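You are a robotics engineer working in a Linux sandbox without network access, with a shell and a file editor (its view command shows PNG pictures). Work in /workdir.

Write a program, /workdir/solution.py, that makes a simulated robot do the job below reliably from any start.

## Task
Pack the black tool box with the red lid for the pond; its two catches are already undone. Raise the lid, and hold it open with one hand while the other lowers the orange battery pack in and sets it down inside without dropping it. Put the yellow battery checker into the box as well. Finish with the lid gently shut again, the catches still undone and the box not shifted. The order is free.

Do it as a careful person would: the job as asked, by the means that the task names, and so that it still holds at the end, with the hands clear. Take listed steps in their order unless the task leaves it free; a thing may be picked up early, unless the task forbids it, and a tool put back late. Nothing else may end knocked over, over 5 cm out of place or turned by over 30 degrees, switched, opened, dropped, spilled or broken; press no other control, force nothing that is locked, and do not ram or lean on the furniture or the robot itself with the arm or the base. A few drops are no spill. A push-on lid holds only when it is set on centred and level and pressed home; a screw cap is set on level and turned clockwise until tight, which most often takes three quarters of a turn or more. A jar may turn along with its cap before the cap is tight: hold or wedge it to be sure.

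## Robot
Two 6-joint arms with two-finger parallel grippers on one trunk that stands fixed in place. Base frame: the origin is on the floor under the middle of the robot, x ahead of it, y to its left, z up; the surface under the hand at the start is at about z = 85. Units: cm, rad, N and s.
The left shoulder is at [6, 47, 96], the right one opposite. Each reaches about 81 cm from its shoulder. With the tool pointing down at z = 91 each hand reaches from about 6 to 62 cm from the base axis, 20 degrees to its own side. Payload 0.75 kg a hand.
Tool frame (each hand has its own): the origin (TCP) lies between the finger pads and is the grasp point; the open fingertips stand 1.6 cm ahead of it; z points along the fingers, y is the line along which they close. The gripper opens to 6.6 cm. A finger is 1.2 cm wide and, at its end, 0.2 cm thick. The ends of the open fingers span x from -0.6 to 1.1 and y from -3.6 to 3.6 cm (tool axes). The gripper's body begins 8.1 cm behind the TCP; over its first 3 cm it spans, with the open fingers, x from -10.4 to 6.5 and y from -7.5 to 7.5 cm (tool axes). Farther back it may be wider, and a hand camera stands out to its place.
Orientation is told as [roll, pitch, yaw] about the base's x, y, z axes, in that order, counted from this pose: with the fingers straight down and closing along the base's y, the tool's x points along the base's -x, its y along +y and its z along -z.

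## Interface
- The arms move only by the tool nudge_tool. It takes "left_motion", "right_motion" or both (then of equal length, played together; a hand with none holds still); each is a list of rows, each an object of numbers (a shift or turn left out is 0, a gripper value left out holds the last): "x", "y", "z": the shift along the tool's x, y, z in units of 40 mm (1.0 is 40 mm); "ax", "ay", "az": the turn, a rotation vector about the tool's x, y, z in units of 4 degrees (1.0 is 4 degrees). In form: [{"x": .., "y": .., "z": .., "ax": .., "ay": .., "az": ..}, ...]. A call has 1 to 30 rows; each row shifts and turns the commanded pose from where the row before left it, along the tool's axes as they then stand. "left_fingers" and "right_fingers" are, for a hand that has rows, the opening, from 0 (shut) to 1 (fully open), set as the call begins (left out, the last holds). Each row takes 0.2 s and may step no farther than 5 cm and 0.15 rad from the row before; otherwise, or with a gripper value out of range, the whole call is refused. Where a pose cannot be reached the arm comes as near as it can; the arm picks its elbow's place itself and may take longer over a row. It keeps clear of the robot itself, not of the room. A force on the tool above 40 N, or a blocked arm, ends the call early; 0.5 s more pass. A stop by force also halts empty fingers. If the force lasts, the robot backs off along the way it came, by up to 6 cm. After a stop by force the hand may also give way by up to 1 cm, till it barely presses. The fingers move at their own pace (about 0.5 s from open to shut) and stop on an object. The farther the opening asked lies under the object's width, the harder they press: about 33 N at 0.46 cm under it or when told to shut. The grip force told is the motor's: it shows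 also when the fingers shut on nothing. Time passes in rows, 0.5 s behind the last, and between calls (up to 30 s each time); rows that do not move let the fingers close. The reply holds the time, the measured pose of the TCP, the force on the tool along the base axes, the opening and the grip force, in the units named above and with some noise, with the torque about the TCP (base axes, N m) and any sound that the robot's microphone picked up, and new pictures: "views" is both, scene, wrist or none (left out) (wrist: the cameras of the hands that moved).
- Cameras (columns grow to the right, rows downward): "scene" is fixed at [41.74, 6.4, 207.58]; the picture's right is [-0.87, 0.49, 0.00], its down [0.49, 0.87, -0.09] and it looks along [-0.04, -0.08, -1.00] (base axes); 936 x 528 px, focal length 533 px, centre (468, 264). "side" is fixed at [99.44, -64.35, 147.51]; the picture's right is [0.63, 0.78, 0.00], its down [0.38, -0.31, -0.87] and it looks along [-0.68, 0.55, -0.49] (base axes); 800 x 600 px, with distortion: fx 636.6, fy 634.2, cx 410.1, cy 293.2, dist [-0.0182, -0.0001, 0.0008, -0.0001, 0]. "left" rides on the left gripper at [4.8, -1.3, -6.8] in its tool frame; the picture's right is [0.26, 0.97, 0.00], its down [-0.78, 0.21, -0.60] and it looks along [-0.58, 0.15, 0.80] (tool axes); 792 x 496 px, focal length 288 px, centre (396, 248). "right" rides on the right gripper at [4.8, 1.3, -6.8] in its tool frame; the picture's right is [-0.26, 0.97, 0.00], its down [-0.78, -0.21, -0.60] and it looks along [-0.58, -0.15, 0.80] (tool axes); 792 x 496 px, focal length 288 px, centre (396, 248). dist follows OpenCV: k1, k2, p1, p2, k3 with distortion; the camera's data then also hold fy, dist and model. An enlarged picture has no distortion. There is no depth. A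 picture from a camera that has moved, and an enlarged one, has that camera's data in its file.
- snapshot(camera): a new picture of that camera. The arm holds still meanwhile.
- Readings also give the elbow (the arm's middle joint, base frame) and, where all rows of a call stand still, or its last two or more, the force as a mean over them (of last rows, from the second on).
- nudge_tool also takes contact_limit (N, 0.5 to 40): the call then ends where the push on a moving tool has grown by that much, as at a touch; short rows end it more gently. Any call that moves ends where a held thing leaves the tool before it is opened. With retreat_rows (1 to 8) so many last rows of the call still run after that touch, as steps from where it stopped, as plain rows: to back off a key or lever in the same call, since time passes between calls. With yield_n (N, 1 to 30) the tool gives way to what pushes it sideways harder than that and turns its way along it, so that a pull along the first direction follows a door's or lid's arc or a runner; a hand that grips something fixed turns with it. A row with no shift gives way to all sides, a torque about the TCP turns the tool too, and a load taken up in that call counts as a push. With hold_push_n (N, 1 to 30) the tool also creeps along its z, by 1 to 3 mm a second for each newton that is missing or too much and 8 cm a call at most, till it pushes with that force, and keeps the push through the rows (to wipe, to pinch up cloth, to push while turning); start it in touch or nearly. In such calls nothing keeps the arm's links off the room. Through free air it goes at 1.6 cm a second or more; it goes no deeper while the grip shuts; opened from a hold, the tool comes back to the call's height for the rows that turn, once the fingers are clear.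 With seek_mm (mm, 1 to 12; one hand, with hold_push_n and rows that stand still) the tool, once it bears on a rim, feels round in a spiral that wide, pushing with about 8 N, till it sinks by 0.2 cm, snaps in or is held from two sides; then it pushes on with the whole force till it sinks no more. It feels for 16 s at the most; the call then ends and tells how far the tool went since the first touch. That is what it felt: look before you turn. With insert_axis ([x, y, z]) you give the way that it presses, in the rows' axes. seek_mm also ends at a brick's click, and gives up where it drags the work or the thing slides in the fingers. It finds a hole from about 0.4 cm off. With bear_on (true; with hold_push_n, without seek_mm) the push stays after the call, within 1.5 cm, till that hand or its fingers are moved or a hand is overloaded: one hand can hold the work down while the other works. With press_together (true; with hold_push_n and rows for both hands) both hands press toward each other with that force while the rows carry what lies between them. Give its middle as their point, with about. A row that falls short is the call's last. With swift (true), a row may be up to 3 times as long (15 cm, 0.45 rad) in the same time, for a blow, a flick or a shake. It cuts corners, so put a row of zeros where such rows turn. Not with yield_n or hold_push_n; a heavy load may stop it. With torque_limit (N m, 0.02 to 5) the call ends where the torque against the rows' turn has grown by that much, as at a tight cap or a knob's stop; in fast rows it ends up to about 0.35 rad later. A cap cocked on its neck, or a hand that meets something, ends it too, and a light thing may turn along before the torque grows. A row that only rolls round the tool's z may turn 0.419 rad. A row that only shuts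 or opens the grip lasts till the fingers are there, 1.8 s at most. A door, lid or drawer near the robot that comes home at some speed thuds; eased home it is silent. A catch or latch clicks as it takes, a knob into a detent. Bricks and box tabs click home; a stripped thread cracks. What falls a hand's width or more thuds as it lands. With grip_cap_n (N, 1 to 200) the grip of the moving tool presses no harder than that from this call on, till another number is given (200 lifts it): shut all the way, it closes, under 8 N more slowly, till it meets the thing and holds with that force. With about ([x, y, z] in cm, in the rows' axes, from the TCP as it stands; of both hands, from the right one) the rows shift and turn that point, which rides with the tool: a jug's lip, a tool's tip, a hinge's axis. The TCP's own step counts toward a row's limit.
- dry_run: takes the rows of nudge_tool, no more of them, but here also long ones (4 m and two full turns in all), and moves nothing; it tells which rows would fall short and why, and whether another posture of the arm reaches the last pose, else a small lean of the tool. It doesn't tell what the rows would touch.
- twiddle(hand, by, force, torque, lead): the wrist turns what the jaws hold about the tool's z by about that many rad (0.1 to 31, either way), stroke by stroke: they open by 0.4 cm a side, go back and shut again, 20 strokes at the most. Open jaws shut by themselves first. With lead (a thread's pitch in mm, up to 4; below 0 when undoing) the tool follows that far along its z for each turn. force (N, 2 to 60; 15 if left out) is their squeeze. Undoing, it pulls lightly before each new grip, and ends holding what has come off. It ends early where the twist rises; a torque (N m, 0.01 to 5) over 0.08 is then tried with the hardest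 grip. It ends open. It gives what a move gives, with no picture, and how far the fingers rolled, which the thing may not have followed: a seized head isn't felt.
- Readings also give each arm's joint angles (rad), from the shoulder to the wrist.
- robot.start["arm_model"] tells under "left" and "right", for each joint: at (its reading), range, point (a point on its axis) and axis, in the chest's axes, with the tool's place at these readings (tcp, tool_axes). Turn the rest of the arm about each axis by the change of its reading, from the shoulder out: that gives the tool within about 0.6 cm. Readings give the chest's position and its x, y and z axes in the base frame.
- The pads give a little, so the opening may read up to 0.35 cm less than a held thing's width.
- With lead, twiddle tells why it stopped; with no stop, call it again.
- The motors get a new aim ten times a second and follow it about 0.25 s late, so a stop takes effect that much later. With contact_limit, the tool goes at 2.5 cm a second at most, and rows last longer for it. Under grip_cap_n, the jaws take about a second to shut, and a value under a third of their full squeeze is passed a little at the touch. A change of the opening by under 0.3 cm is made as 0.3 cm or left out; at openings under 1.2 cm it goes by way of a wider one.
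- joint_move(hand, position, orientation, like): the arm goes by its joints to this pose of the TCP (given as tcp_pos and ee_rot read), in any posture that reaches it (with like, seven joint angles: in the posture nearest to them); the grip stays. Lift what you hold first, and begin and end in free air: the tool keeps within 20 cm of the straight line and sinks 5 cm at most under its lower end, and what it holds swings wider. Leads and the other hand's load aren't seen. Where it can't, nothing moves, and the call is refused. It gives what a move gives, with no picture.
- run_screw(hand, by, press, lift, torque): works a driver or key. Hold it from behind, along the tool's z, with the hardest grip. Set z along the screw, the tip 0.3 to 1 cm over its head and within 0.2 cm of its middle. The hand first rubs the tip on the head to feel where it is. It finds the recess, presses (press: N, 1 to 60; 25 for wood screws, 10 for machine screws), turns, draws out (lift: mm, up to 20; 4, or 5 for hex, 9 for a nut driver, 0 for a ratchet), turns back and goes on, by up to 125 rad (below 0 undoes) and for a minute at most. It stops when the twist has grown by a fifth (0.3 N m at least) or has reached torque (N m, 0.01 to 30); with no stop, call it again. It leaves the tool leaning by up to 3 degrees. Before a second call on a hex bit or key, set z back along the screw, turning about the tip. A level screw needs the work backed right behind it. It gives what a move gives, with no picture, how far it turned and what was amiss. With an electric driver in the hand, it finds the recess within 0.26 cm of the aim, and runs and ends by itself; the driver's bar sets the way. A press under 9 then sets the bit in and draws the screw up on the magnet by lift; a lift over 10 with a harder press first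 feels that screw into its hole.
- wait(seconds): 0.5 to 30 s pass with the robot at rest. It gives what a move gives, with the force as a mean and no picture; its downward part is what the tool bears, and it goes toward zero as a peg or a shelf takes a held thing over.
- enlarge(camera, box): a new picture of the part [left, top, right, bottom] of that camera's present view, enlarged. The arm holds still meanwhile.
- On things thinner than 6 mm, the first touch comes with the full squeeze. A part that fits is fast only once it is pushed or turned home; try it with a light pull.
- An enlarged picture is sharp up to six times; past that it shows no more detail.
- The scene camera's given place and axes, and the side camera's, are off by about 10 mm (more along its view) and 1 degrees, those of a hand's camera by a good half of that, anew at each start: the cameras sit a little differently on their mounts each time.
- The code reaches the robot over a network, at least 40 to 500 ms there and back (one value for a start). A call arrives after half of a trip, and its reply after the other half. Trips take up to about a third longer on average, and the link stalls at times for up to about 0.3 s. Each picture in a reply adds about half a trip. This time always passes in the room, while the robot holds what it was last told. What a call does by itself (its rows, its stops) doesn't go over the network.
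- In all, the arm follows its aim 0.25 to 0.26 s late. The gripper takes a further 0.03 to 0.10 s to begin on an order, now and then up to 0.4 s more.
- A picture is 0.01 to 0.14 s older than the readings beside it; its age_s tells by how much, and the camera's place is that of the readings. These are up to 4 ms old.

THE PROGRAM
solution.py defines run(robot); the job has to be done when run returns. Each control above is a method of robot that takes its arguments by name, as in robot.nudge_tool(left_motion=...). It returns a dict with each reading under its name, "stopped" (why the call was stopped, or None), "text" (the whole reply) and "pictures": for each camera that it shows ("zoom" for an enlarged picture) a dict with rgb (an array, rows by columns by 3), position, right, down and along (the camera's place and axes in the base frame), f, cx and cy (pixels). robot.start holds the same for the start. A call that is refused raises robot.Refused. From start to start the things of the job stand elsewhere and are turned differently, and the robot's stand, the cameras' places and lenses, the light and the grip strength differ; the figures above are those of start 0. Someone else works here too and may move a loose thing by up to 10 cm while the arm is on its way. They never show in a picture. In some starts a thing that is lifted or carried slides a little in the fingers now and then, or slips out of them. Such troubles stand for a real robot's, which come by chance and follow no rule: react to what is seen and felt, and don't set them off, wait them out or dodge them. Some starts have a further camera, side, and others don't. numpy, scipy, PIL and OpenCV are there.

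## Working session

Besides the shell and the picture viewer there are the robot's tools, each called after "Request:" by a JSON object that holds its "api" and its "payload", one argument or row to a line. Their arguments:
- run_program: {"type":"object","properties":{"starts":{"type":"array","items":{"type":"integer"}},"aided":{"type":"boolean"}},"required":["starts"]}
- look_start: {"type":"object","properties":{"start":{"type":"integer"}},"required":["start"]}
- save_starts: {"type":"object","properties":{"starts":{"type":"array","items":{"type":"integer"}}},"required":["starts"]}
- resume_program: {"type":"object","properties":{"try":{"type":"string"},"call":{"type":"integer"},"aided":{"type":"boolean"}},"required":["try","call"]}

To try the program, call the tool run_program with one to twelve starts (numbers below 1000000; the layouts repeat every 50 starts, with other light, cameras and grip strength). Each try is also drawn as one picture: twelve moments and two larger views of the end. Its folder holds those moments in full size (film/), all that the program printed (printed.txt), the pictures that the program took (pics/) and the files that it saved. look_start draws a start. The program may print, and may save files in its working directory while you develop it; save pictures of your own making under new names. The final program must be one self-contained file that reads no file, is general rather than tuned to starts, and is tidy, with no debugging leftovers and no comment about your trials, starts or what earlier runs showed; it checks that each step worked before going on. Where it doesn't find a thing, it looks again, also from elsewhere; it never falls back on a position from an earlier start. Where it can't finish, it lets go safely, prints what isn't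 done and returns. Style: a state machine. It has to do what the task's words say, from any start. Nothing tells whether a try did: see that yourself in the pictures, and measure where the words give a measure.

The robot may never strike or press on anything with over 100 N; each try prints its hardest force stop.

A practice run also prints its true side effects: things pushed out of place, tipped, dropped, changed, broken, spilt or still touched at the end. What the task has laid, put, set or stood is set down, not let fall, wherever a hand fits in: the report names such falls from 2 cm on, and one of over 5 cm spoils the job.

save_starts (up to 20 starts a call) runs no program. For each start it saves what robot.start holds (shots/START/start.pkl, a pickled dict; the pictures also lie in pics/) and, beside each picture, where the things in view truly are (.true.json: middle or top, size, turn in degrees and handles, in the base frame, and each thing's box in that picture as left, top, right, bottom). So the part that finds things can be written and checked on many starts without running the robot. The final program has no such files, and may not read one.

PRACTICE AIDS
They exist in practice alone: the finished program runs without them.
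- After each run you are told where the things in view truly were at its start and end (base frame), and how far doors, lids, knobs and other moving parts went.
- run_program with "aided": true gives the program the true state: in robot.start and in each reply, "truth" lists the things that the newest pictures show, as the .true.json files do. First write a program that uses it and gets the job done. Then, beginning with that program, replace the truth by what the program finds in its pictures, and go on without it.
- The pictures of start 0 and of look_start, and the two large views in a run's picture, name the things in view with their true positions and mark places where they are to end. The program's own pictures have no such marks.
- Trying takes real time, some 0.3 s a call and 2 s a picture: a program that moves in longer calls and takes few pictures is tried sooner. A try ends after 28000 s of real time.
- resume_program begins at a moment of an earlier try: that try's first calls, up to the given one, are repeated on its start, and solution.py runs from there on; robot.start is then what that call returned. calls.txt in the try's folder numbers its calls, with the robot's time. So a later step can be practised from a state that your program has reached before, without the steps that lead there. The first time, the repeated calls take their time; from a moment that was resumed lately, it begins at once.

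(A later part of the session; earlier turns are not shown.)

```bash
cd /workdir/dev; cat p7_job.py
```

```text
# ---------------------------------------------------------------- the job

class Thing:
    """A loose block. size is as it rests now, level the height of what it rests on. While an arm
    carries it, its entry in the belief tells how it has slid and turned between the fingers."""

    def __init__(self, belief, name, size, tint):
        self.belief, self.name, self.size, self.tint = belief, name, np.array(size), tint
        self.level, self.found, self.packed, self.lost = 0.0, False, False, False
        self.carrier = self.tilt = self.seat = self.taken_at = None
        self.clues = []

    @property
    def pose(self):
        return self.belief.place(self.name) @ shift(z=self.level)

    @property
    def slide(self):
        """How it has moved between the fingers since they closed on it."""
        return sliding(*self.belief[self.name] - self.seat)

    @property
    def grasp(self):
        """The pose of the tool that carries it, in its own frame."""
        return grasp_on(self.size, self.tilt) @ self.slide

    def rests(self):
        """Its sizes on each of its faces, with the narrower side across."""
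        return [np.append(np.sort(np.delete(self.size, k))[::-1], self.size[k]) for k in (2, 1, 0)]

    def balls(self, pose=None):
        centres, radii = cover_balls(self.size)
        return apply(self.pose if pose is None else pose, centres), radii

    def fills(self, arm):
        """Whether the fingers stand as wide as they do around it."""
        return abs(arm.width - self.size[1]) < 0.6

    def leave(self):
        """Note that it has left the hand."""
        pose = self.carrier.pose @ inv(self.grasp)
        self.belief.restart(self.name, [*pose[:2, 3], yaw_of(pose)], [0.6, 0.6, 0.06])
        self.clues = [np.append(pose[:2, 3], BENCH_Z)]
        self.carrier.load, self.carrier = None, None


class Workplace:
    """The arms, the box and the things, and the ways to see and to handle them."""

    def __init__(self, robot):
        self.robot, self.belief = robot, Belief()
        self.arms = {hand: Arm(robot, self.belief, hand) for hand in ("left", "right")}
        self.things = [Thing(self.belief, "pack", [5.8, 2.8, 5.1], orangeness),
                       Thing(self.belief, "checker", [8.2, 5.2, 2.2], yellowness)]
        self.clutter = self.ways = self.lid_state = None
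        self.box_touched = False

    @property
    def hold(self):
        return None if self.lid_state is None else self.ways.parts(self.lid_state)[0]

    def other(self, arm):
        return next(a for a in self.arms.values() if a is not arm)

    def holds_lid(self, arm):
        return self.hold is not None and self.hold.hand == arm.hand

    def free_arms(self):
        return [arm for arm in self.arms.values() if arm.load is None and not self.holds_lid(arm)]

    def box_error(self):
        """How far the box's corners are from where they first stood."""
        return np.linalg.norm(apply(self.belief.place("box") - self.belief.place("origin"), corners(BODY)), axis=1).max()

    # ---- moving

    def room(self, arm, but=None):
        balls = [self.other(arm).balls()]
        balls += [t.balls() for t in self.things if t.found and t.carrier is None and t is not but]
        return Room(self.belief.place("box"), self.belief["lid"][0], balls, self.clutter)

    def travel(self, arm, q, opening=None, margin=4.0):
        """Go to true angles by a clear way; a wrist that has to turn over does so high above the bench."""
        if q[4] * arm.q[4] < 0:
            rolls = q if q[4] < 0 else arm.q
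            self.travel(arm, np.array([*arm.home[:3], rolls[3], np.copysign(0.45, arm.q[4]), rolls[5]]), opening)
            arm.flip_wrist()
        path = plan_route(arm.kin, self.room(arm), arm.q, q, max(arm.width, opening or 0), arm.load, margin)
        arm.lead *= 0.5
        arm.trail = []
        arm.follow(path[1:], 3.0 if arm.load is None else 2.2, pause=1, fingers=opening)

    def park(self, arm):
        if np.abs(arm.readings - arm.home).max() > 0.1:
            self.travel(arm, arm.home + arm.error())

    # ---- looking

    def mask_arms(self, view, arms):
        for arm in arms:
            centres, radii = arm.balls()
            view.cover_balls(apply(inv(view.camera()), centres), radii + 1.0)
        return view

    def mask_box(self, view, level):
        """The picture without what the box hides of things that rest at this level."""
        view = copy.copy(view)
        if level < RIM:
            view.cover_block(inv(view.camera()) @ self.belief.place("lid"), LID)
            for wall in UPPER_WALLS:
                view.cover_block(inv(view.camera()) @ self.belief.place("box"), wall)
        return view

    def hand_view(self, arm):
        return self.mask_arms(arm.look(), [self.other(arm)])

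    def scene_view(self, around=None):
        """A picture of the fixed camera, whole or enlarged around some points."""
        if around is None:
            view = View(self.robot.snapshot(camera="scene")["pictures"]["scene"])
        else:
            whole = View(self.robot.start["pictures"]["scene"])
            pixels = whole.project(apply(inv(whole.pose @ twist(self.belief["scene"])), around))
            window = np.clip([pixels.min(0) - 20, pixels.max(0) + 20], 0, whole.free.shape[::-1])
            view = View(self.robot.enlarge(camera="scene", box=[int(c) for c in window.ravel()])["pictures"]["zoom"])
        view.camera = lambda: view.pose @ twist(self.belief["scene"])
        return self.mask_arms(view, self.arms.values())

    def hand_views(self, clues=()):
        """Pictures by the free hands: from where they are, of the clues, then of one part of the bench after another."""
        for arm in self.free_arms():
            yield self.hand_view(arm)
        bench = [np.array([x, side * y, BENCH_Z]) for x, y in ((42, 30), (42, 0), (25, 20), (42, 60), (62, 25))
                 for side in (1, -1)]
        for k, point in enumerate([*clues, *bench]):
            for arm in sorted(self.free_arms(), key=lambda a: -a.side * point[1])[:1]:
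                for q in plan_looks(arm, self.room(arm), point, 28, 48, 2 if k < len(clues) else 1):
                    self.travel(arm, q, margin=7)
                    yield self.hand_view(arm)

    def see_lid(self, view):
        """Measure the lid's pose in a picture; gives the number of edge points that agree."""
        fit = self.belief.observe(view, redness(view), lid_edges,
                                  lambda: inv(view.camera()) @ self.belief.place("lid"), 0.03, 0.4)
        return fit.good * fit.count

    def see_lid_from_above(self):
        return (self.see_lid(self.scene_view(apply(self.belief.place("lid"), corners(LID))))
                or self.see_lid(self.scene_view()))

    def see_lid_anew(self):
        """Look at the lid when it may have moved a little."""
        self.belief.loosen("box", [0.4, 0.4, 0.015])
        self.belief.loosen("lid", [0.03])
        return self.see_lid_from_above()

    def front_of(self, view):
        return frontness(view, inv(view.camera()) @ self.belief.place("box"))

    def find_shut_box(self, view):
        for place in find_boxes(view, view.camera()):
            self.belief.restart("box", place, [2, 2, 0.05])
            self.belief["box"][2] += np.pi * (self.front_of(view) < 0)
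            if self.see_lid(view):
                return True
        return False

    def find_lid(self, view):
        """Find the lid again after a mishap: in the hand that holds it, or else shut or wide open."""
        belief, results = self.belief, []
        before = belief.x.copy(), belief.cov.copy()
        hold = self.hold
        for state in [self.ways.state_near(hold, self.arms[hold.hand].q)] if hold else [self.ways.shut, self.ways.wide]:
            for spread in (1.0, 3.0):
                belief.loosen("box", spread * np.array([1, 1, 0.05]))
                belief.restart("lid", ANGLES[self.ways.parts(state)[1]], [0.08 if hold else 0.005])
                results.append((self.see_lid(view), state, belief.x, belief.cov))
                belief.x, belief.cov = before[0].copy(), before[1].copy()
        count, *best = max(results, key=lambda result: result[0])
        if count:
            self.lid_state, belief.x, belief.cov = best
        return count > 0

    def spot(self, thing, view, least=0.6):
        """Look for a thing anywhere in a picture: on the bench, and on the shut lid or in the open box."""
        image, camera, best = thing.tint(view), view.camera(), (least,)
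        inner = LID_TOP if self.belief["lid"][0] < 0.1 else FLOOR
        views = {level: self.mask_box(view, level) for level in (0.0, inner)}
        for threshold in (0.42, 0.55, 0.7, 0.85, 1.0):
            for hull, area in blobs((image > threshold) & (view.free > 0), 3, 3):
                point = apply(inv(self.belief.place("box")), view.on_level(hull.mean(0), BENCH_Z + inner + 2, camera))[0]
                level = inner if (np.abs(point[:2]) < [HALF_DEPTH, HALF_LENGTH]).all() else 0.0
                point = view.on_level(hull.mean(0), BENCH_Z + level + 2, camera)
                depth = max(apply(inv(camera), point)[0, 2], 1)
                reach = min(np.linalg.norm(point - arm.kin.shoulder) for arm in self.arms.values())
                if not 5 < area * (depth / view.f) ** 2 < 150 or reach > 80:
                    continue
                strength = np.percentile(view.sample(image, 0.8 * hull + 0.2 * hull.mean(0)), 75)
                away = min([np.linalg.norm(point - clue) for clue in thing.clues], default=0)
                for k, size in enumerate(thing.rests()):
                    match, place = match_block(views[level], camera, hull, size, BENCH_Z + level)
                    match -= 0.06 * (k > 0) + 0.6 * max(0, 0.85 - strength) + np.clip(0.005 * (away - 10), 0, 0.1)
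                    best = max(best, (match, place, size, level, depth), key=lambda b: b[0])
        if len(best) > 1:
            _, place, thing.size, thing.level, depth = best
            self.belief.restart(thing.name, place, [0.6 + 0.01 * depth] * 2 + [0.15])
        return len(best) > 1

    def see_thing(self, thing, view):
        """Find a thing in a picture and measure its pose; if that fails, what was known of it stays."""
        before = self.belief.x.copy(), self.belief.cov.copy(), thing.size, thing.level
        if self.spot(thing, view) and self.belief.observe(
                self.mask_box(view, thing.level), thing.tint(view), block_edges(thing.size),
                lambda: inv(view.camera()) @ thing.pose, 0.1, 0.6, 40).good:
            return True
        self.belief.x, self.belief.cov, thing.size, thing.level = before
        return False

    def see_load(self, thing):
        """Check that the thing is still between the fingers, and measure how it sits there."""
        arm = thing.carrier
        if not thing.fills(arm):
            raise Trouble(f"the {thing.name} has slipped")
        view, grasp = arm.look(), grasp_on(thing.size, thing.tilt)
        self.belief.loosen(thing.name, [0.5, 0.5, 0.15])
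        self.belief.observe(view, thing.tint(view), block_edges(thing.size),
                            lambda: inv(grasp @ sliding(*self.belief[thing.name]) @ arm.eye()), 0.1, 0.5, 15)
        arm.load = thing.balls(inv(thing.grasp))

    # ---- the lid

    def pinches(self, hold):
        return abs(self.arms[hold.hand].width - hold.thickness) < 0.42

    def pinch(self, hold):
        """Bring a free hand to the lid and close it there."""
        arm = self.arms[hold.hand]

        def target(back):
            return self.belief.place("lid") @ hold.grip @ shift(z=-back)

        if self.hold is None:
            self.park(self.other(arm))
        q = arm.kin.inverse(target(STANDOFF), hold.bend)
        self.travel(arm, q, hold.opening)
        arm.settle(q, 0.4)
        if not self.see_lid_from_above() + self.see_lid(self.hand_view(arm)):
            raise Trouble("the lid isn't where it was")
        arm.glide(target(2.0), within=0.25)
        self.see_lid(self.hand_view(arm))
        self.box_touched = True
        arm.glide(target(0), 0.7)
        arm.grip(0)
        if not self.pinches(hold):
            raise Trouble(f"the {arm.hand} hand missed the lid's {hold.part}")

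    def unpinch(self, hold):
        arm = self.arms[hold.hand]
        arm.trail = [arm.pose @ shift(z=-STANDOFF)]
        arm.grip(hold.opening)
        arm.retreat()
        self.see_lid_anew()

    def turn_lid(self, hold, angle):
        """Turn the held lid to an angle, drawing the box back to where it first stood, and look at the result."""
        arm, belief = self.arms[hold.hand], self.belief
        first, box = belief["lid"][0], belief.place("box")
        grip = inv(belief.place("lid")) @ arm.pose
        count = int(abs(angle - first) / 0.18) + 1
        for parts in np.linspace(0, 1, 4 * count + 1)[1:].reshape(count, 4):
            boxes = np.array([blend(box, belief.place("origin"), part) for part in parts])
            angles = first + parts * (angle - first)
            path = arm.angles_for(boxes @ lid_swing(angles) @ grip)
            arm.follow(path, 0.08 if angle == 0 else 0.5 if angles[-1] < 0.2 else 1.3)
            arm.catch_up(path[-1], 0.7)
            if not self.pinches(hold):
                raise Trouble("the lid slipped away")
        arm.settle(path[-1], 0.2, 2)
        belief["box"][:] = belief["origin"]
        belief["lid"][0] = angle
        if not self.see_lid_anew():
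            raise Trouble("the lid hasn't followed the hand")

    def swing(self, hold, angle):
        """Turn the held lid to an angle in stages, with the other arm out of its way; the last bit to shut it is eased."""
        self.park(self.other(self.arms[hold.hand]))
        first, last = self.belief["lid"][0], max(angle, 0.11)
        for to in np.linspace(first, last, int(np.ceil(abs(last - first) / 0.45 - 0.1)) + 1)[1:]:
            self.turn_lid(hold, to)
        if angle == 0:
            self.turn_lid(hold, 0)
        tries, place_within, angle_within = (3, 0.5, 0.012) if angle == 0 else (1, 1.0, 0.06)
        for _ in range(tries):
            if self.box_error() > place_within or abs(self.belief["lid"][0] - angle) > angle_within:
                self.turn_lid(hold, angle)

    def move_lid(self, goal):
        """Take the lid to a state of the graph."""
        busy = next((arm.hand for arm in self.arms.values() if arm.load is not None), None)
        states = self.ways.way(self.lid_state, goal, busy)
        for state, after in zip(states, states[1:] + [None]):
            old, (new, k) = self.hold, self.ways.parts(state)
            if new is not old and new is not None:
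                self.pinch(new)
            self.lid_state = state
            if new is not old and old is not None:
                self.unpinch(old)
            last = after is None or self.ways.parts(after)[0] is not new
            if new is old and new is not None and last and (k == 0 or abs(self.belief["lid"][0] - ANGLES[k]) > 0.07):
                self.swing(new, ANGLES[k])

    # ---- the things

    def pick(self, arm, thing, tilt):
        """Take a thing up, with the tool tilted about the line along which it closes.
        Gives false, with the hand drawn back, if the thing turns out to have been moved."""
        def grasp():
            return plan_picks(arm.kin, self.room(arm, thing), thing.pose, thing.size, np.array([tilt]))[0][0]

        tool, size = grasp(), thing.size
        self.travel(arm, arm.kin.inverse(tool @ BACK[-1]), FULL_OPENING)
        for back in BACK[-2::-1]:
            thing.clues, before = [thing.pose[:3, 3]], thing.pose
            thing.found = self.see_thing(thing, self.hand_view(arm))
            if not thing.found or gap(before, thing.pose)[0] > 2 or (size != thing.size).any():
                arm.retreat()
                return False
            turn = wrap(yaw_of(thing.pose) - yaw_of(before), np.pi)
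            if abs(turn) > 0.3:
                arm.retreat()
                return False
            tool = frame(rot(2, yaw_of(before) + turn), thing.pose[:3, 3]) @ inv(before) @ tool
            arm.glide(tool @ back, 1.5)
        arm.grip(0)
        if not thing.fills(arm):
            thing.found = False
            raise Trouble(f"the {thing.name} isn't between the fingers")
        thing.carrier, thing.tilt, thing.taken_at = arm, tilt, (arm.pose, thing.level)
        thing.seat = np.zeros(3)
        self.belief.restart(thing.name, thing.seat, [0.1, 0.1, 0.01])
        self.see_load(thing)
        thing.seat = self.belief[thing.name] * [0, 1, 1]
        arm.trail = lifting(arm.pose)[::-1]
        arm.retreat()
        self.see_load(thing)
        return True

    def set_down(self, thing, way, level):
        """Take a thing along the tool's way, lower it till it bears on the level, let go and come back."""
        arm, q = thing.carrier, thing.carrier.kin.inverse(way[0])
        self.travel(arm, q)
        arm.settle(q, 0.4)
        for tool in way[1:-1]:
            arm.glide(tool, 1.2, 0.4)
        self.see_load(thing)
        foot = apply(way[-1] @ inv(thing.grasp), corners(standing_block(thing.size)))[::2, 2]
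        tool = shift(z=BENCH_Z + level - (foot.min() + foot.mean()) / 2) @ way[-1]
        arm.glide(shift(z=1.2) @ tool, 0.8, 0.25)
        arm.follow(arm.angles_for(shift(z=np.linspace(0.8, -0.8, 5)) @ tool), 0.5, pause=1)
        arm.trail.append(shift(z=1.2) @ tool)
        thing.leave()
        thing.level = level
        arm.grip(min(FULL_OPENING, thing.size[1] + 2.0))
        arm.retreat()

    def set_down_at(self, thing, tool, level):
        self.set_down(thing, lifting(tool @ thing.slide)[::-1] + [tool @ thing.slide], level)


class Job(Workplace):
    """The state machine: each state is a method that gives the next one."""

    PATIENCE = 10

    def __init__(self, robot):
        super().__init__(robot)
        self.thing = self.placer = self.goal = None
        self.setbacks = 0

    def run(self):
        state = self.calibrate
        while state:
            try:
                state = state()
            except (Trouble, self.robot.Refused) as trouble:
                state = self.setback(trouble, self.recover)

    def setback(self, reason, state):
        """Go on with this state after something went wrong, unless that has happened too often."""
        print(f"Setback: {reason}")
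        self.setbacks += 1
        return state if self.setbacks <= self.PATIENCE else self.give_up

    def calibrate(self):
        """Measure how the hands' cameras sit, by the fingers that they see."""
        for arm in self.arms.values():
            view = View(self.robot.start["pictures"][arm.hand])
            self.belief.observe(view, darkness(view), finger_edges(arm.width), lambda: inv(arm.eye()), 0.5, 0.6)
        return self.survey

    def survey(self):
        """Find the box and measure it with both hands' cameras, which also measures the arms' errors."""
        belief, above = self.belief, self.scene_view()
        if not self.find_shut_box(above) and not any(self.find_shut_box(view) for view in self.hand_views()):
            raise Trouble("the box isn't found")
        self.see_lid_from_above()
        bodies = [apply(belief.place("box"), corners(span(-11, 11, -21, 21, 0, 19)))]
        for thing in (t for t in self.things if not t.carrier):
            if self.spot(thing, above, 0.45):
                thing.clues = [thing.pose[:3, 3]]
                bodies.append(apply(thing.pose, corners(span(-5.5, 5.5, -4, 4, 0, 6))))
        self.clutter = clutter_map(above, above.camera(), bodies)
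        front, top = self.front_of(above), belief.place("box")[:3, 3] + [0, 0, LID_TOP]
        for arm in self.arms.values():
            for q in plan_looks(arm, self.room(arm), top, 24, 40, 3):
                self.travel(arm, q, margin=7)
                view = self.hand_view(arm)
                if self.see_lid(view):
                    front += self.front_of(view)
            self.park(arm)
        belief["box"][2] += np.pi * (front < 0)
        belief.copy("box", "origin")
        self.ways = LidWays(self.arms, belief.place("box"))
        self.lid_state = self.ways.shut
        return self.choose

    def find(self):
        """Find a thing with the hands' cameras, led by what the fixed camera shows."""
        thing = self.thing
        if self.spot(thing, self.scene_view(), 0.45):
            thing.clues = [thing.pose[:3, 3], *thing.clues[:1]]
        thing.found = any(self.see_thing(thing, view) for view in self.hand_views(thing.clues))
        if thing.found:
            thing.packed &= thing.level == FLOOR
            return self.choose
        if self.hold is not None:
            self.move_lid(self.ways.shut)
        else:
            thing.lost = True
        return self.setback(f"the {thing.name} isn't found", self.choose)

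    def fetcher(self, thing):
        return thing.carrier or min(self.arms.values(), key=lambda arm: np.linalg.norm(thing.pose[:3, 3] - arm.kin.shoulder))

    def stowing(self, thing, placer):
        """The cost of the cheapest state of the lid in which this arm can stow the thing, and that state."""
        ways, best = self.ways, (np.inf, None)
        if thing.carrier is placer:
            costs = ways.costs_from(self.lid_state, placer.hand)[0]
        elif self.fetcher(thing) is placer and thing.level < RIM:
            costs = ways.costs_from(self.lid_state)[0]
        else:
            costs = ways.costs_from(ways.shut, placer.hand)[0] + 5
        costs = costs + 0.5 * ways.costs_from(ways.shut)[0]
        packed = [t.balls() for t in self.things if t.packed]
        for k in (16, 18, 20):
            states = [i * len(ANGLES) + k for i, hold in enumerate(ways.holds) if hold.hand != placer.hand]
            states = [state for state in states if np.isfinite(costs[state])]
            if not states:
                continue
            way, _, room_left = plan_stow(placer.kin, Room(self.belief.place("origin"), ANGLES[k], packed), thing.size)
            centres, radii = hand_balls(placer.kin, placer.kin.inverse(way), FULL_OPENING)
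            for state in states:
                hold = ways.parts(state)[0]
                least = min(room_left, ball_gaps(centres, radii, hold.centres[0, k], hold.radii).min() - 1)
                cost = costs[state] + 0.3 * hold.strain[k] + 2 * max(0, 2.4 - least) ** 2
                if least > 0 and cost < best[0]:
                    best = (cost, state)
        return best

    def choose(self):
        """Settle which thing comes next, which arm stows it and how the other holds the lid."""
        left = [t for t in self.things if not t.packed and not t.lost]
        self.thing = next((t for t in self.things if not t.found and not t.lost), None)
        if self.thing:
            return self.find
        if not left:
            return self.shut
        plans = []
        for thing in [t for t in left if t.carrier or t.level > RIM][:1] or left:
            placer = self.fetcher(thing)
            cost, goal = self.stowing(thing, placer)
            if cost > 5 and (rival := self.stowing(thing, self.other(placer)))[0] < cost:
                (cost, goal), placer = rival, self.other(placer)
            at_hand = placer is self.fetcher(thing) or (thing.level > RIM and not thing.carrier)
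            plans.append((at_hand, cost, len(plans), thing, placer, goal))
        at_hand, _, _, self.thing, self.placer, self.goal = min(plans)
        if self.goal is None and self.thing.carrier:
            return self.put_back
        if self.goal is None:
            self.thing.lost = True
            return self.setback(f"no way to stow the {self.thing.name}", self.choose)
        if not at_hand:
            return self.pass_over
        return self.fetch if self.thing.level > RIM and not self.thing.carrier else self.open

    def open_room(self):
        """The room as the placer will meet it when it stows."""
        hold, k = self.ways.parts(self.goal)
        balls = [t.balls() for t in self.things if t.packed] + [(hold.centres[0, k], hold.radii)]
        return Room(self.belief.place("origin"), ANGLES[k], balls)

    def pass_over(self):
        """Set the thing on the shut lid, where the arm that is to stow it can reach it."""
        thing, giver = self.thing, self.other(self.placer)
        self.move_lid(self.ways.shut)
        self.park(self.placer)
        tilts, worth = np.array([thing.tilt]), 9.0
        if not thing.carrier:
            tilts = 1.3 * TILTS
            worth = plan_picks(giver.kin, self.room(giver, thing), thing.pose, thing.size, tilts)[1]
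        tool, tilt = plan_pass(giver.kin, self.placer.kin, Room(self.belief.place("box"), 0.0), thing.size, tilts, worth,
                               plan_stow(self.placer.kin, self.open_room(), thing.size)[1])
        if not thing.carrier and not self.pick(giver, thing, tilt):
            return self.setback(f"the {thing.name} isn't where it was", self.choose)
        self.box_touched = True
        self.set_down_at(thing, tool, LID_TOP)
        thing.found = self.see_thing(thing, self.hand_view(giver))
        self.park(giver)
        return self.choose

    def open(self):
        self.move_lid(self.goal)
        return self.stow if self.thing.carrier else self.fetch

    def fetch(self):
        """Take the thing up with a grasp that will also get it down into the box."""
        arm, thing = self.placer, self.thing
        worth = plan_picks(arm.kin, self.room(arm, thing), thing.pose, thing.size)[1]
        _, tilt, room_left = plan_stow(arm.kin, self.open_room(), thing.size, TILTS, worth)
        if room_left < -0.5:
            thing.packed = thing.level == FLOOR
            thing.lost = not thing.packed
            return self.setback(f"no way to take the {thing.name} up", self.choose)
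        if not self.pick(arm, thing, tilt):
            return self.setback(f"the {thing.name} isn't where it was", self.choose)
        return self.stow if self.lid_state == self.goal else self.open

    def stow(self):
        """Lower the thing into the box while the other hand holds the lid, and see that it stands there."""
        arm, thing = self.placer, self.thing
        if not self.pinches(self.hold) or not self.see_lid_anew():
            raise Trouble("the lid isn't held open")
        way, _, room_left = plan_stow(arm.kin, self.room(arm), thing.size, np.array([thing.tilt]), 9.0, thing.slide)
        if room_left < -0.5:
            return self.setback(f"the {thing.name} sits badly in the hand", self.put_back)
        self.set_down(thing, way[::-1], FLOOR)
        thing.found = self.see_thing(thing, self.hand_view(arm))
        if not thing.found:
            self.park(arm)
            thing.found = self.see_thing(thing, self.scene_view(apply(self.belief.place("box"), corners(BODY))))
        thing.packed = thing.level == FLOOR
        return self.choose

    def put_back(self):
        self.set_down_at(self.thing, *self.thing.taken_at)
        return self.choose

    def shut(self):
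        """Lower the lid, take the hands away, and see that the box is shut and stands where it stood."""
        self.move_lid(self.ways.shut)
        for arm in self.arms.values():
            self.park(arm)
        if not self.see_lid_anew():
            raise Trouble("the shut lid isn't seen")
        if self.box_error() > 1.5 or self.belief["lid"][0] > 0.05:
            self.move_lid(self.ways.least_raised())
            return self.setback("the box isn't shut in its place", self.shut)
        return self.report

    def recover(self):
        """See what the hands still hold, draw them back and find the lid again."""
        for thing in self.things:
            if thing.carrier and not thing.fills(thing.carrier):
                thing.leave()
                thing.found = False
        if self.hold is not None and not self.pinches(self.hold):
            arm = self.arms[self.hold.hand]
            arm.trail, self.lid_state = [arm.pose @ shift(z=-STANDOFF)], None
        for arm in self.free_arms():
            arm.grip(max(arm.width + 2.0, 3.6))
        for arm in self.arms.values():
            if not self.holds_lid(arm):
                arm.retreat()
        if self.box_touched and not self.find_lid(self.scene_view()):
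            if not any(self.find_lid(view) for view in self.hand_views([self.belief.place("box")[:3, 3]])):
                raise Trouble("the lid isn't found")
        for arm in self.free_arms():
            self.park(arm)
        return self.choose if self.box_touched else self.survey

    def give_up(self):
        """Set down what is carried, shut the lid and take the hands away, as far as each can be done."""
        steps = [lambda thing=t: self.set_down_at(thing, *thing.taken_at) for t in self.things if t.carrier]
        if self.lid_state is not None:
            steps.append(lambda: self.move_lid(self.ways.shut))
        steps.append(lambda: self.hold and self.unpinch(self.hold))
        steps += [lambda arm=a: self.park(arm) for a in self.arms.values()]
        for step in steps:
            try:
                step()
            except (Trouble, self.robot.Refused) as trouble:
                print(f"Setback: {trouble}")
        return self.report

    def report(self):
        missing = [f"the {t.name} isn't in the box" for t in self.things if not (t.packed and t.found)]
        if self.ways is not None and self.lid_state != self.ways.shut:
            missing.append("the lid isn't shut")
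        if self.ways is not None and self.box_error() > 1.5:
            missing.append(f"the box has shifted by {self.box_error():.1f} cm")
        print("Not done: " + "; ".join(missing) if missing else "The box is packed and shut.")


def run(robot):
    Job(robot).run()
```

```bash
cd /workdir/dev; cat p1_geom.py p2_shapes.py p4_belief.py p5_arm.py
```

```text
import copy

import cv2
import numpy as np
from scipy.ndimage import map_coordinates
from scipy.sparse import csr_matrix
from scipy.sparse.csgraph import dijkstra
from scipy.spatial.transform import Rotation

# ---------------------------------------------------------------- geometry (cm, rad)

BENCH_Z = 85.0


def rot(axis, angle):
    """Rotation matrices about the x (0), y (1) or z (2) axis."""
    angle = np.asarray(angle, float)
    i, j = (axis + 1) % 3, (axis + 2) % 3
    m = np.zeros(angle.shape + (3, 3))
    m[..., axis, axis] = 1
    m[..., i, i] = m[..., j, j] = np.cos(angle)
    m[..., j, i] = np.sin(angle)
    m[..., i, j] = -np.sin(angle)
    return m


def frame(r=np.eye(3), p=(0, 0, 0)):
    """4 x 4 poses from rotations and positions."""
    r, p = np.asarray(r, float), np.asarray(p, float)
    t = np.zeros(np.broadcast_shapes(r.shape[:-2], p.shape[:-1]) + (4, 4))
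    t[..., :3, :3], t[..., :3, 3], t[..., 3, 3] = r, p, 1
    return t


def shift(x=0.0, y=0.0, z=0.0):
    return frame(p=np.stack(np.broadcast_arrays(x, y, z), -1))


def inv(t):
    r = np.swapaxes(t[..., :3, :3], -1, -2)
    return frame(r, -(r @ t[..., :3, 3:])[..., 0])


def apply(t, points):
    """Points (n x 3) carried by one pose or by many."""
    return points @ np.swapaxes(t[..., :3, :3], -1, -2) + t[..., None, :3, 3]


def twist(v):
    """The pose with rotation vector v[:3] and position v[3:6]."""
    return frame(Rotation.from_rotvec(v[:3]).as_matrix(), v[3:6])


def untwist(t):
    return np.concatenate([Rotation.from_matrix(t[:3, :3]).as_rotvec(), t[:3, 3]])


def blend(a, b, s):
    """The pose a part s of the way from a to b."""
    return a @ twist(s * untwist(inv(a) @ b))


def gap(a, b):
    """Distance and angle between two poses."""
    v = untwist(inv(a) @ b)
    return np.linalg.norm(v[3:]), np.linalg.norm(v[:3])


def wrap(angle, period=2 * np.pi):
    return (angle + period / 2) % period - period / 2


def yaw_of(t):
    return np.arctan2(t[..., 1, 0], t[..., 0, 0])


def on_bench(x, y, yaw):
    return frame(rot(2, yaw), np.stack(np.broadcast_arrays(x, y, BENCH_Z), -1))


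def pointing(heading, dip, roll=0.0):
    """Tool axes with the fingers toward heading, dip under the level, closing level at roll 0."""
    return rot(2, heading) @ rot(1, np.pi / 2 + np.asarray(dip)) @ rot(2, roll)


class Kinematics:
    """One arm. Angles: waist, shoulder, elbow, forearm roll, wrist pitch, wrist roll."""

    UPPER, FORE, HAND, CRANK = 30.59, 30.0, 20.0, 0.196
    LOW = np.array([-3.0, -1.7, 0.75, -2.95, -1.75, -2.95])
    HIGH = np.array([3.0, 1.15, 2.75, 2.95, 2.1, 2.95])

    def __init__(self, start, hand):
        model = start["arm_model"][hand]
        self.shoulder = np.add(start["chest position"], model["point"][1])
        sign = np.sign(model["axis"][0][2])
        self.signs = np.array([sign, 1, 1, sign, 1, sign])

    def from_readings(self, angles):
        return np.delete(np.array(angles, float), 2) * self.signs

    def to_readings(self, q):
        return np.insert(q * self.signs, 2, 0).tolist()

    def chain(self, q):
        """Elbow, wrist and tool pose at the angles q."""
        waist = rot(2, q[..., 0])
        elbow = self.shoulder + self.UPPER * (waist @ rot(1, q[..., 1] + self.CRANK))[..., 2]
        fore = waist @ rot(1, q[..., 1] + q[..., 2])
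        wrist = elbow + self.FORE * fore[..., 2]
        r = fore @ rot(2, q[..., 3]) @ rot(1, q[..., 4]) @ rot(2, q[..., 5])
        return elbow, wrist, frame(r, wrist + self.HAND * r[..., 2])

    def forward(self, q):
        return self.chain(q)[2]

    def inverse(self, t, bend=1):
        """Angles for tool poses; bend is the sign of the wrist pitch. Out of reach, the elbow is straight."""
        d = t[..., :3, 3] - self.HAND * t[..., :3, 2] - self.shoulder
        a, b = self.UPPER, self.FORE
        waist = np.arctan2(d[..., 1], d[..., 0])
        fold = np.arccos(np.clip(((d ** 2).sum(-1) - a * a - b * b) / (2 * a * b), -1, 1))
        upper = (np.arctan2(np.hypot(d[..., 0], d[..., 1]), d[..., 2])
                 - np.arctan2(b * np.sin(fold), a + b * np.cos(fold)))
        m = np.swapaxes(rot(2, waist) @ rot(1, upper + fold), -1, -2) @ t[..., :3, :3]
        return np.stack([waist, upper - self.CRANK, fold + self.CRANK,
                         np.arctan2(bend * m[..., 1, 2], bend * m[..., 0, 2]),
                         bend * np.arccos(np.clip(m[..., 2, 2], -1, 1)),
                         np.arctan2(bend * m[..., 2, 1], -bend * m[..., 2, 0])], -1)

    def slack(self, q):
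        """How far the angles are from the joints' ends and from a straight wrist."""
        return np.minimum(np.minimum(q - self.LOW, self.HIGH - q).min(-1), np.abs(q[..., 4]) - 0.3)


# ---------------------------------------------------------------- shapes
# Box frame: origin on the bench under the box's middle, x toward the catches, y along the hinge.

HALF_DEPTH, HALF_LENGTH, RIM, LID_TOP = 10.2, 20.0, 12.35, 18.15
WALL, FLOOR = 0.5, 0.4
HINGE = np.array([-10.55, 0.0, 12.4])
LIP_FRONT, LIP_UNDER, LIP_HALF = 11.75, 12.75, 3.5
BAR_HALF, BAR_TOP = 7.15, 21.25


def span(x0, x1, y0, y1, z0, z1):
    return np.array([[x0, y0, z0], [x1, y1, z1]], float)


BODY = span(-HALF_DEPTH, HALF_DEPTH, -HALF_LENGTH, HALF_LENGTH, 0, RIM)
LID = span(-HALF_DEPTH, HALF_DEPTH, -HALF_LENGTH, HALF_LENGTH, RIM + 0.05, LID_TOP)
LIP = span(HALF_DEPTH - 0.3, LIP_FRONT, -LIP_HALF, LIP_HALF, LIP_UNDER, LIP_UNDER + 0.9)
BAR = span(-0.88, 0.88, -BAR_HALF, BAR_HALF, BAR_TOP - 1.0, BAR_TOP)
POSTS = [span(-0.92, 0.92, y, y + 0.95, LID_TOP, BAR_TOP - 1.0) for y in (-7.2, 6.25)]
KEEPERS = [span(HALF_DEPTH - 0.3, 11.6, y, y + 3.4, 12.5, 13.5) for y in (-12.9, 9.5)]
CATCHES = [span(HALF_DEPTH, 16.2, y, y + 4.4, 7.0, 10.6) for y in (-13.4, 9.0)]
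UPPER_WALLS = [span(x, x + WALL, -HALF_LENGTH, HALF_LENGTH, 6, RIM) for x in (-HALF_DEPTH, HALF_DEPTH - WALL)] + [
    span(-HALF_DEPTH, HALF_DEPTH, y, y + WALL, 6, RIM) for y in (-HALF_LENGTH, HALF_LENGTH - WALL)]
LID_FRONT = span(HALF_DEPTH - 0.3, LIP_FRONT, -13, 13, 12.5, 13.7)
HANDLE = span(-0.9, 0.9, -7.2, 7.2, LID_TOP, BAR_TOP)

FULL_OPENING, TIP = 6.6, 1.6
# Balls (x, y, z, radius) that cover a finger, counted from its pad, and the rest of the hand.
FINGER = np.array([[0.2, 0.1, 1.1, 0.55], [0.2, 0.35, 0.0, 0.95], [-0.4, 0.75, -1.7, 1.0], [0.8, 0.75, -1.7, 1.0],
                   [-1.2, 1.2, -3.7, 1.3], [1.4, 1.2, -3.7, 1.3], [-1.1, 1.3, -5.7, 1.3], [1.3, 1.3, -5.7, 1.3]])
PALM = np.array([[x, y, -8.4, 1.9] for x in (-1, 1) for y in (-6, -2, 2, 6)]
                + [[5.3, 0, -7.8, 2.0], [-8.4, 0, -10.8, 3.1], [-5, 0, -12, 1.8],
                   [-1, 0, -12, 3.2], [0, 0, -16, 3.2], [0, 0, -20, 3.7]])


def lid_swing(angle):
    """What opening the lid by this angle does to points in the box frame."""
    return frame(p=HINGE) @ frame(rot(1, -np.asarray(angle, float))) @ frame(p=-HINGE)


FINGERS_FROM = len(PALM) + 12


def hand_balls(kin, q, width):
    """Centres and radii of balls that cover the palm, the forearm (8), the upper arm (4) and the fingers."""
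    elbow, wrist, tool = kin.chain(q)
    s = np.linspace(0, 0.88, 8)[:, None]
    fore = elbow[..., None, :] * (1 - s) + wrist[..., None, :] * s
    s = np.linspace(0.2, 0.85, 4)[:, None]
    upper = kin.shoulder * (1 - s) + elbow[..., None, :] * s
    finger = FINGER + [0, width / 2, 0, 0]
    fingers = np.vstack([finger, finger * [1, -1, 1, 1]])
    centres = np.concatenate([apply(tool, PALM[:, :3]), fore, upper, apply(tool, fingers[:, :3])], -2)
    return centres, np.concatenate([PALM[:, 3], [4.5, 3.5], np.full(6, 3.3), np.full(4, 4.5), fingers[:, 3]])


# ---------------------------------------------------------------- what is known, and how well

SLOTS = {"box": [30, 30, 3], "origin": [30, 30, 3], "lid": [1e-4], "pack": [30, 30, 3], "checker": [30, 30, 3],
         "scene": [0.013, 0.013, 0.013, 0.8, 0.8, 1.8]}
for _hand in ("left", "right"):
    SLOTS[_hand + " offsets"] = [0.018, 0.014, 0.014, 0.04, 0.035, 0.05]
    SLOTS[_hand + " play"] = [0.004, 0.006, 0.005, 0.007, 0.007, 0.009]
    SLOTS[_hand + " mount"] = [0.007, 0.007, 0.007, 0.35, 0.35, 0.6]


class Belief:
    """A Kalman filter over the things' places and the errors of the cameras and the joints' readings."""

    def __init__(self):
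        ends = np.cumsum([len(spread) for spread in SLOTS.values()])
        self.slot = {name: slice(end - len(SLOTS[name]), end) for name, end in zip(SLOTS, ends)}
        self.x = np.zeros(ends[-1])
        self.cov = np.diag(np.concatenate(list(SLOTS.values())) ** 2)

    def __getitem__(self, name):
        return self.x[self.slot[name]]

    def restart(self, name, value, spread):
        """Forget one entry and take it to be value, give or take spread."""
        k = self.slot[name]
        self.x[k] = value
        self.cov[k, :] = self.cov[:, k] = 0
        self.cov[k, k] = np.diag(np.square(spread))

    def loosen(self, name, spread):
        """Allow that an entry has changed by about this much."""
        k = self.slot[name]
        self.cov[k, k] += np.diag(np.square(spread))

    def copy(self, source, name):
        a, b = self.slot[source], self.slot[name]
        self.x[b] = self.x[a]
        self.cov[b, :] = self.cov[a, :]
        self.cov[:, b] = self.cov[:, a]

    def fade(self, name, keep):
        """Let an entry drift back toward zero; keep is the part of it that stays."""
        k = self.slot[name]
        self.x[k] *= keep
        self.cov[k, :] *= keep[:, None]
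        self.cov[:, k] *= keep
        self.cov[k, k] += np.diag((1 - keep ** 2) * np.square(SLOTS[name]))

    def place(self, name):
        """Pose of a thing's frame."""
        if name == "lid":
            return self.place("box") @ lid_swing(self["lid"][0])
        return on_bench(*self[name])

    def spread_of(self, pose_of):
        """pose_of(), its derivative by the entries, and its covariance."""
        pose, saved = pose_of(), self.x
        moved = []
        for d in 1e-5 * np.eye(len(saved)):
            self.x = saved + d
            moved.append(pose_of())
        self.x = saved
        steps = inv(pose) @ np.array(moved)
        slope = np.hstack([Rotation.from_matrix(steps[:, :3, :3]).as_rotvec(), steps[:, :3, 3]]).T / 1e-5
        return pose, slope, slope @ self.cov @ slope.T + np.diag([1e-6] * 3 + [1e-3] * 3)

    def observe(self, view, image, edges, pose_of, least, share, count=25):
        """Fit a model whose pose in the camera's frame is pose_of(); learn from the fit if it is good."""
        guess, slope, prior = self.spread_of(pose_of)
        fit = search(view, image, edges, guess, prior, least)
        fit.good = fit.share >= share and fit.count >= count and fit.x @ np.linalg.solve(prior, fit.x) < 40
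        if fit.good:
            gain = self.cov @ slope.T @ np.linalg.inv(prior)
            self.x = self.x + gain @ fit.x
            self.x = self.x + gain @ untwist(inv(pose_of()) @ fit.pose)
            self.cov = self.cov - gain @ (prior - fit.cov) @ gain.T
        return fit


# ---------------------------------------------------------------- moving

class Trouble(Exception):
    """A step didn't work."""


def read_pose(reply, hand):
    roll, pitch, yaw = reply[hand + "_ee_rot"]
    return frame(rot(2, yaw) @ rot(1, pitch) @ rot(0, roll) @ np.diag([-1.0, 1, -1]), reply[hand + "_tcp_pos"])


class Arm:
    """One arm, steered in true angles: its readings plus the errors that the belief holds."""

    FRICTION = np.radians([0.15, 0.8, 0.42, 0.1, 0.25, 0.15])

    def __init__(self, robot, belief, hand):
        self.robot, self.belief, self.hand = robot, belief, hand
        self.kin = Kinematics(robot.start, hand)
        self.side = np.sign(self.kin.shoulder[1])
        self.readings = self.kin.from_readings(robot.start[hand + "_joint angles"])
        self.take(robot.start)
        self.mount = inv(read_pose(robot.start, hand)) @ View(robot.start["pictures"][hand]).pose
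        self.rest()
        self.home = self.readings.copy()
        self.load, self.trail = None, []

    def take(self, reply):
        before, self.readings = self.readings, self.kin.from_readings(reply[self.hand + "_joint angles"])
        self.measured, self.width = read_pose(reply, self.hand), reply[self.hand + "_width"]
        self.belief.fade(self.hand + " play", np.full(6, np.exp(-np.abs(self.readings - before).max() / 0.8)))

    def rest(self):
        """Take the command to be where the arm stands."""
        self.command, self.aim = self.measured, self.readings
        self.lead, self.drag = np.zeros(6), np.zeros(6)

    def error(self):
        return self.belief[self.hand + " offsets"] + self.belief[self.hand + " play"]

    @property
    def q(self):
        return self.readings + self.error()

    @property
    def pose(self):
        return self.kin.forward(self.q)

    def angles_for(self, poses):
        return self.kin.inverse(poses, np.sign(self.readings[4]))

    def balls(self):
        return hand_balls(self.kin, self.q, self.width)

    def eye(self):
        """The camera's pose in the tool's frame."""
        return self.mount @ twist(self.belief[self.hand + " mount"])

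    def camera(self, view):
        """The true pose of the camera when it took this picture."""
        return self.kin.forward(view.readings + self.error()) @ self.eye()

    def look(self, picture=None):
        view = View(picture or self.robot.snapshot(camera=self.hand)["pictures"][self.hand])
        view.readings = self.angles_for(view.pose @ inv(self.mount))
        view.camera = lambda: self.camera(view)
        for hull in finger_hulls(self.width):
            view.cover(apply(inv(self.eye()), hull))
        return view

    def send(self, poses, step, pause=0, fingers=None, **options):
        """Command the poses in rows of at most step cm."""
        rows, ends, last = [], [], self.command
        for pose in poses:
            length, turn = gap(last, pose)
            count, first = max(1, int(np.ceil(max(length / step, turn / min(0.13, 0.06 * step))))), last
            for k in range(1, count + 1):
                end = blend(first, pose, k / count)
                v = untwist(inv(last) @ end)
                rows.append(dict(zip(("ax", "ay", "az", "x", "y", "z"),
                                     map(float, np.concatenate([np.degrees(v[:3]), v[3:]]) / 4))))
                ends.append(last := end)
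        rows, ends = rows + [{}] * pause, ends + [last] * pause
        if fingers is not None:
            options[self.hand + "_fingers"] = float(np.clip(fingers / FULL_OPENING, 0, 1))
        for k in range(0, len(rows), 30):
            reply = self.robot.nudge_tool(**{self.hand + "_motion": rows[k:k + 30]}, **options)
            self.take(reply)
            self.command = ends[min(k + 30, len(ends)) - 1]
            length, turn = gap(self.command, self.measured)
            if reply["stopped"] or length > 4.5 or turn > 0.2:
                self.rest()
                raise Trouble(reply["stopped"] or f"the {self.hand} arm fell short")

    def follow(self, path, step=3.0, **options):
        """Go along true angles, leading each joint by its friction in the direction that it moves."""
        commands = []
        for aim in np.asarray(path) - self.error() + self.lead:
            self.drag, self.aim = np.clip(self.drag + (aim - self.aim) / 0.0015, -1, 1), aim
            commands.append(aim + self.FRICTION * self.drag)
        self.send(self.kin.forward(np.array(commands)), step, **options)

    def catch_up(self, q, gain=1.0):
        """Lead the joints by what they lag behind the true angles q."""
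        self.lead = np.clip(self.lead + gain * (q - self.q), -0.06, 0.06)

    def settle(self, q, within=0.15, tries=5):
        """Take up the joints' lag until the tool stands at the true angles q."""
        for _ in range(tries):
            length, turn = gap(self.pose, self.kin.forward(q))
            if length < within and turn < 0.02:
                break
            self.catch_up(q)
            self.follow([q], pause=1)

    def glide(self, pose, step=1.0, within=0.15, **options):
        """Go straight to a true pose, and note in the trail where from."""
        first = self.pose
        self.trail.append(first)
        length, turn = gap(first, pose)
        count = int(max(length / step, turn / 0.06)) + 1
        path = self.angles_for(np.array([blend(first, pose, k / count) for k in range(1, count + 1)]))
        self.follow(path, 1.3 * step, **options)
        self.settle(path[-1], within)

    def flip_wrist(self):
        """Bend the wrist the other way, which only a move by the joints can do."""
        q = self.readings * [1, 1, 1, 1, -1, 1]
        pose = self.kin.forward(q)
        turn = Rotation.from_matrix(pose[:3, :3] @ np.diag([-1, 1, -1])).as_euler("xyz")
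        self.take(self.robot.joint_move(hand=self.hand, position=pose[:3, 3].tolist(), orientation=turn.tolist(),
                                        like=self.kin.to_readings(q)))
        self.rest()
        if self.readings[4] * q[4] < 0:
            raise Trouble(f"the {self.hand} wrist didn't turn over")

    def retreat(self):
        """Go back along the trail."""
        trail, self.trail = self.trail, []
        for pose in reversed(trail):
            self.glide(pose, 1.2, 0.7)
            self.trail = []

    def grip(self, opening):
        self.send([], 1, pause=4, fingers=opening)
```

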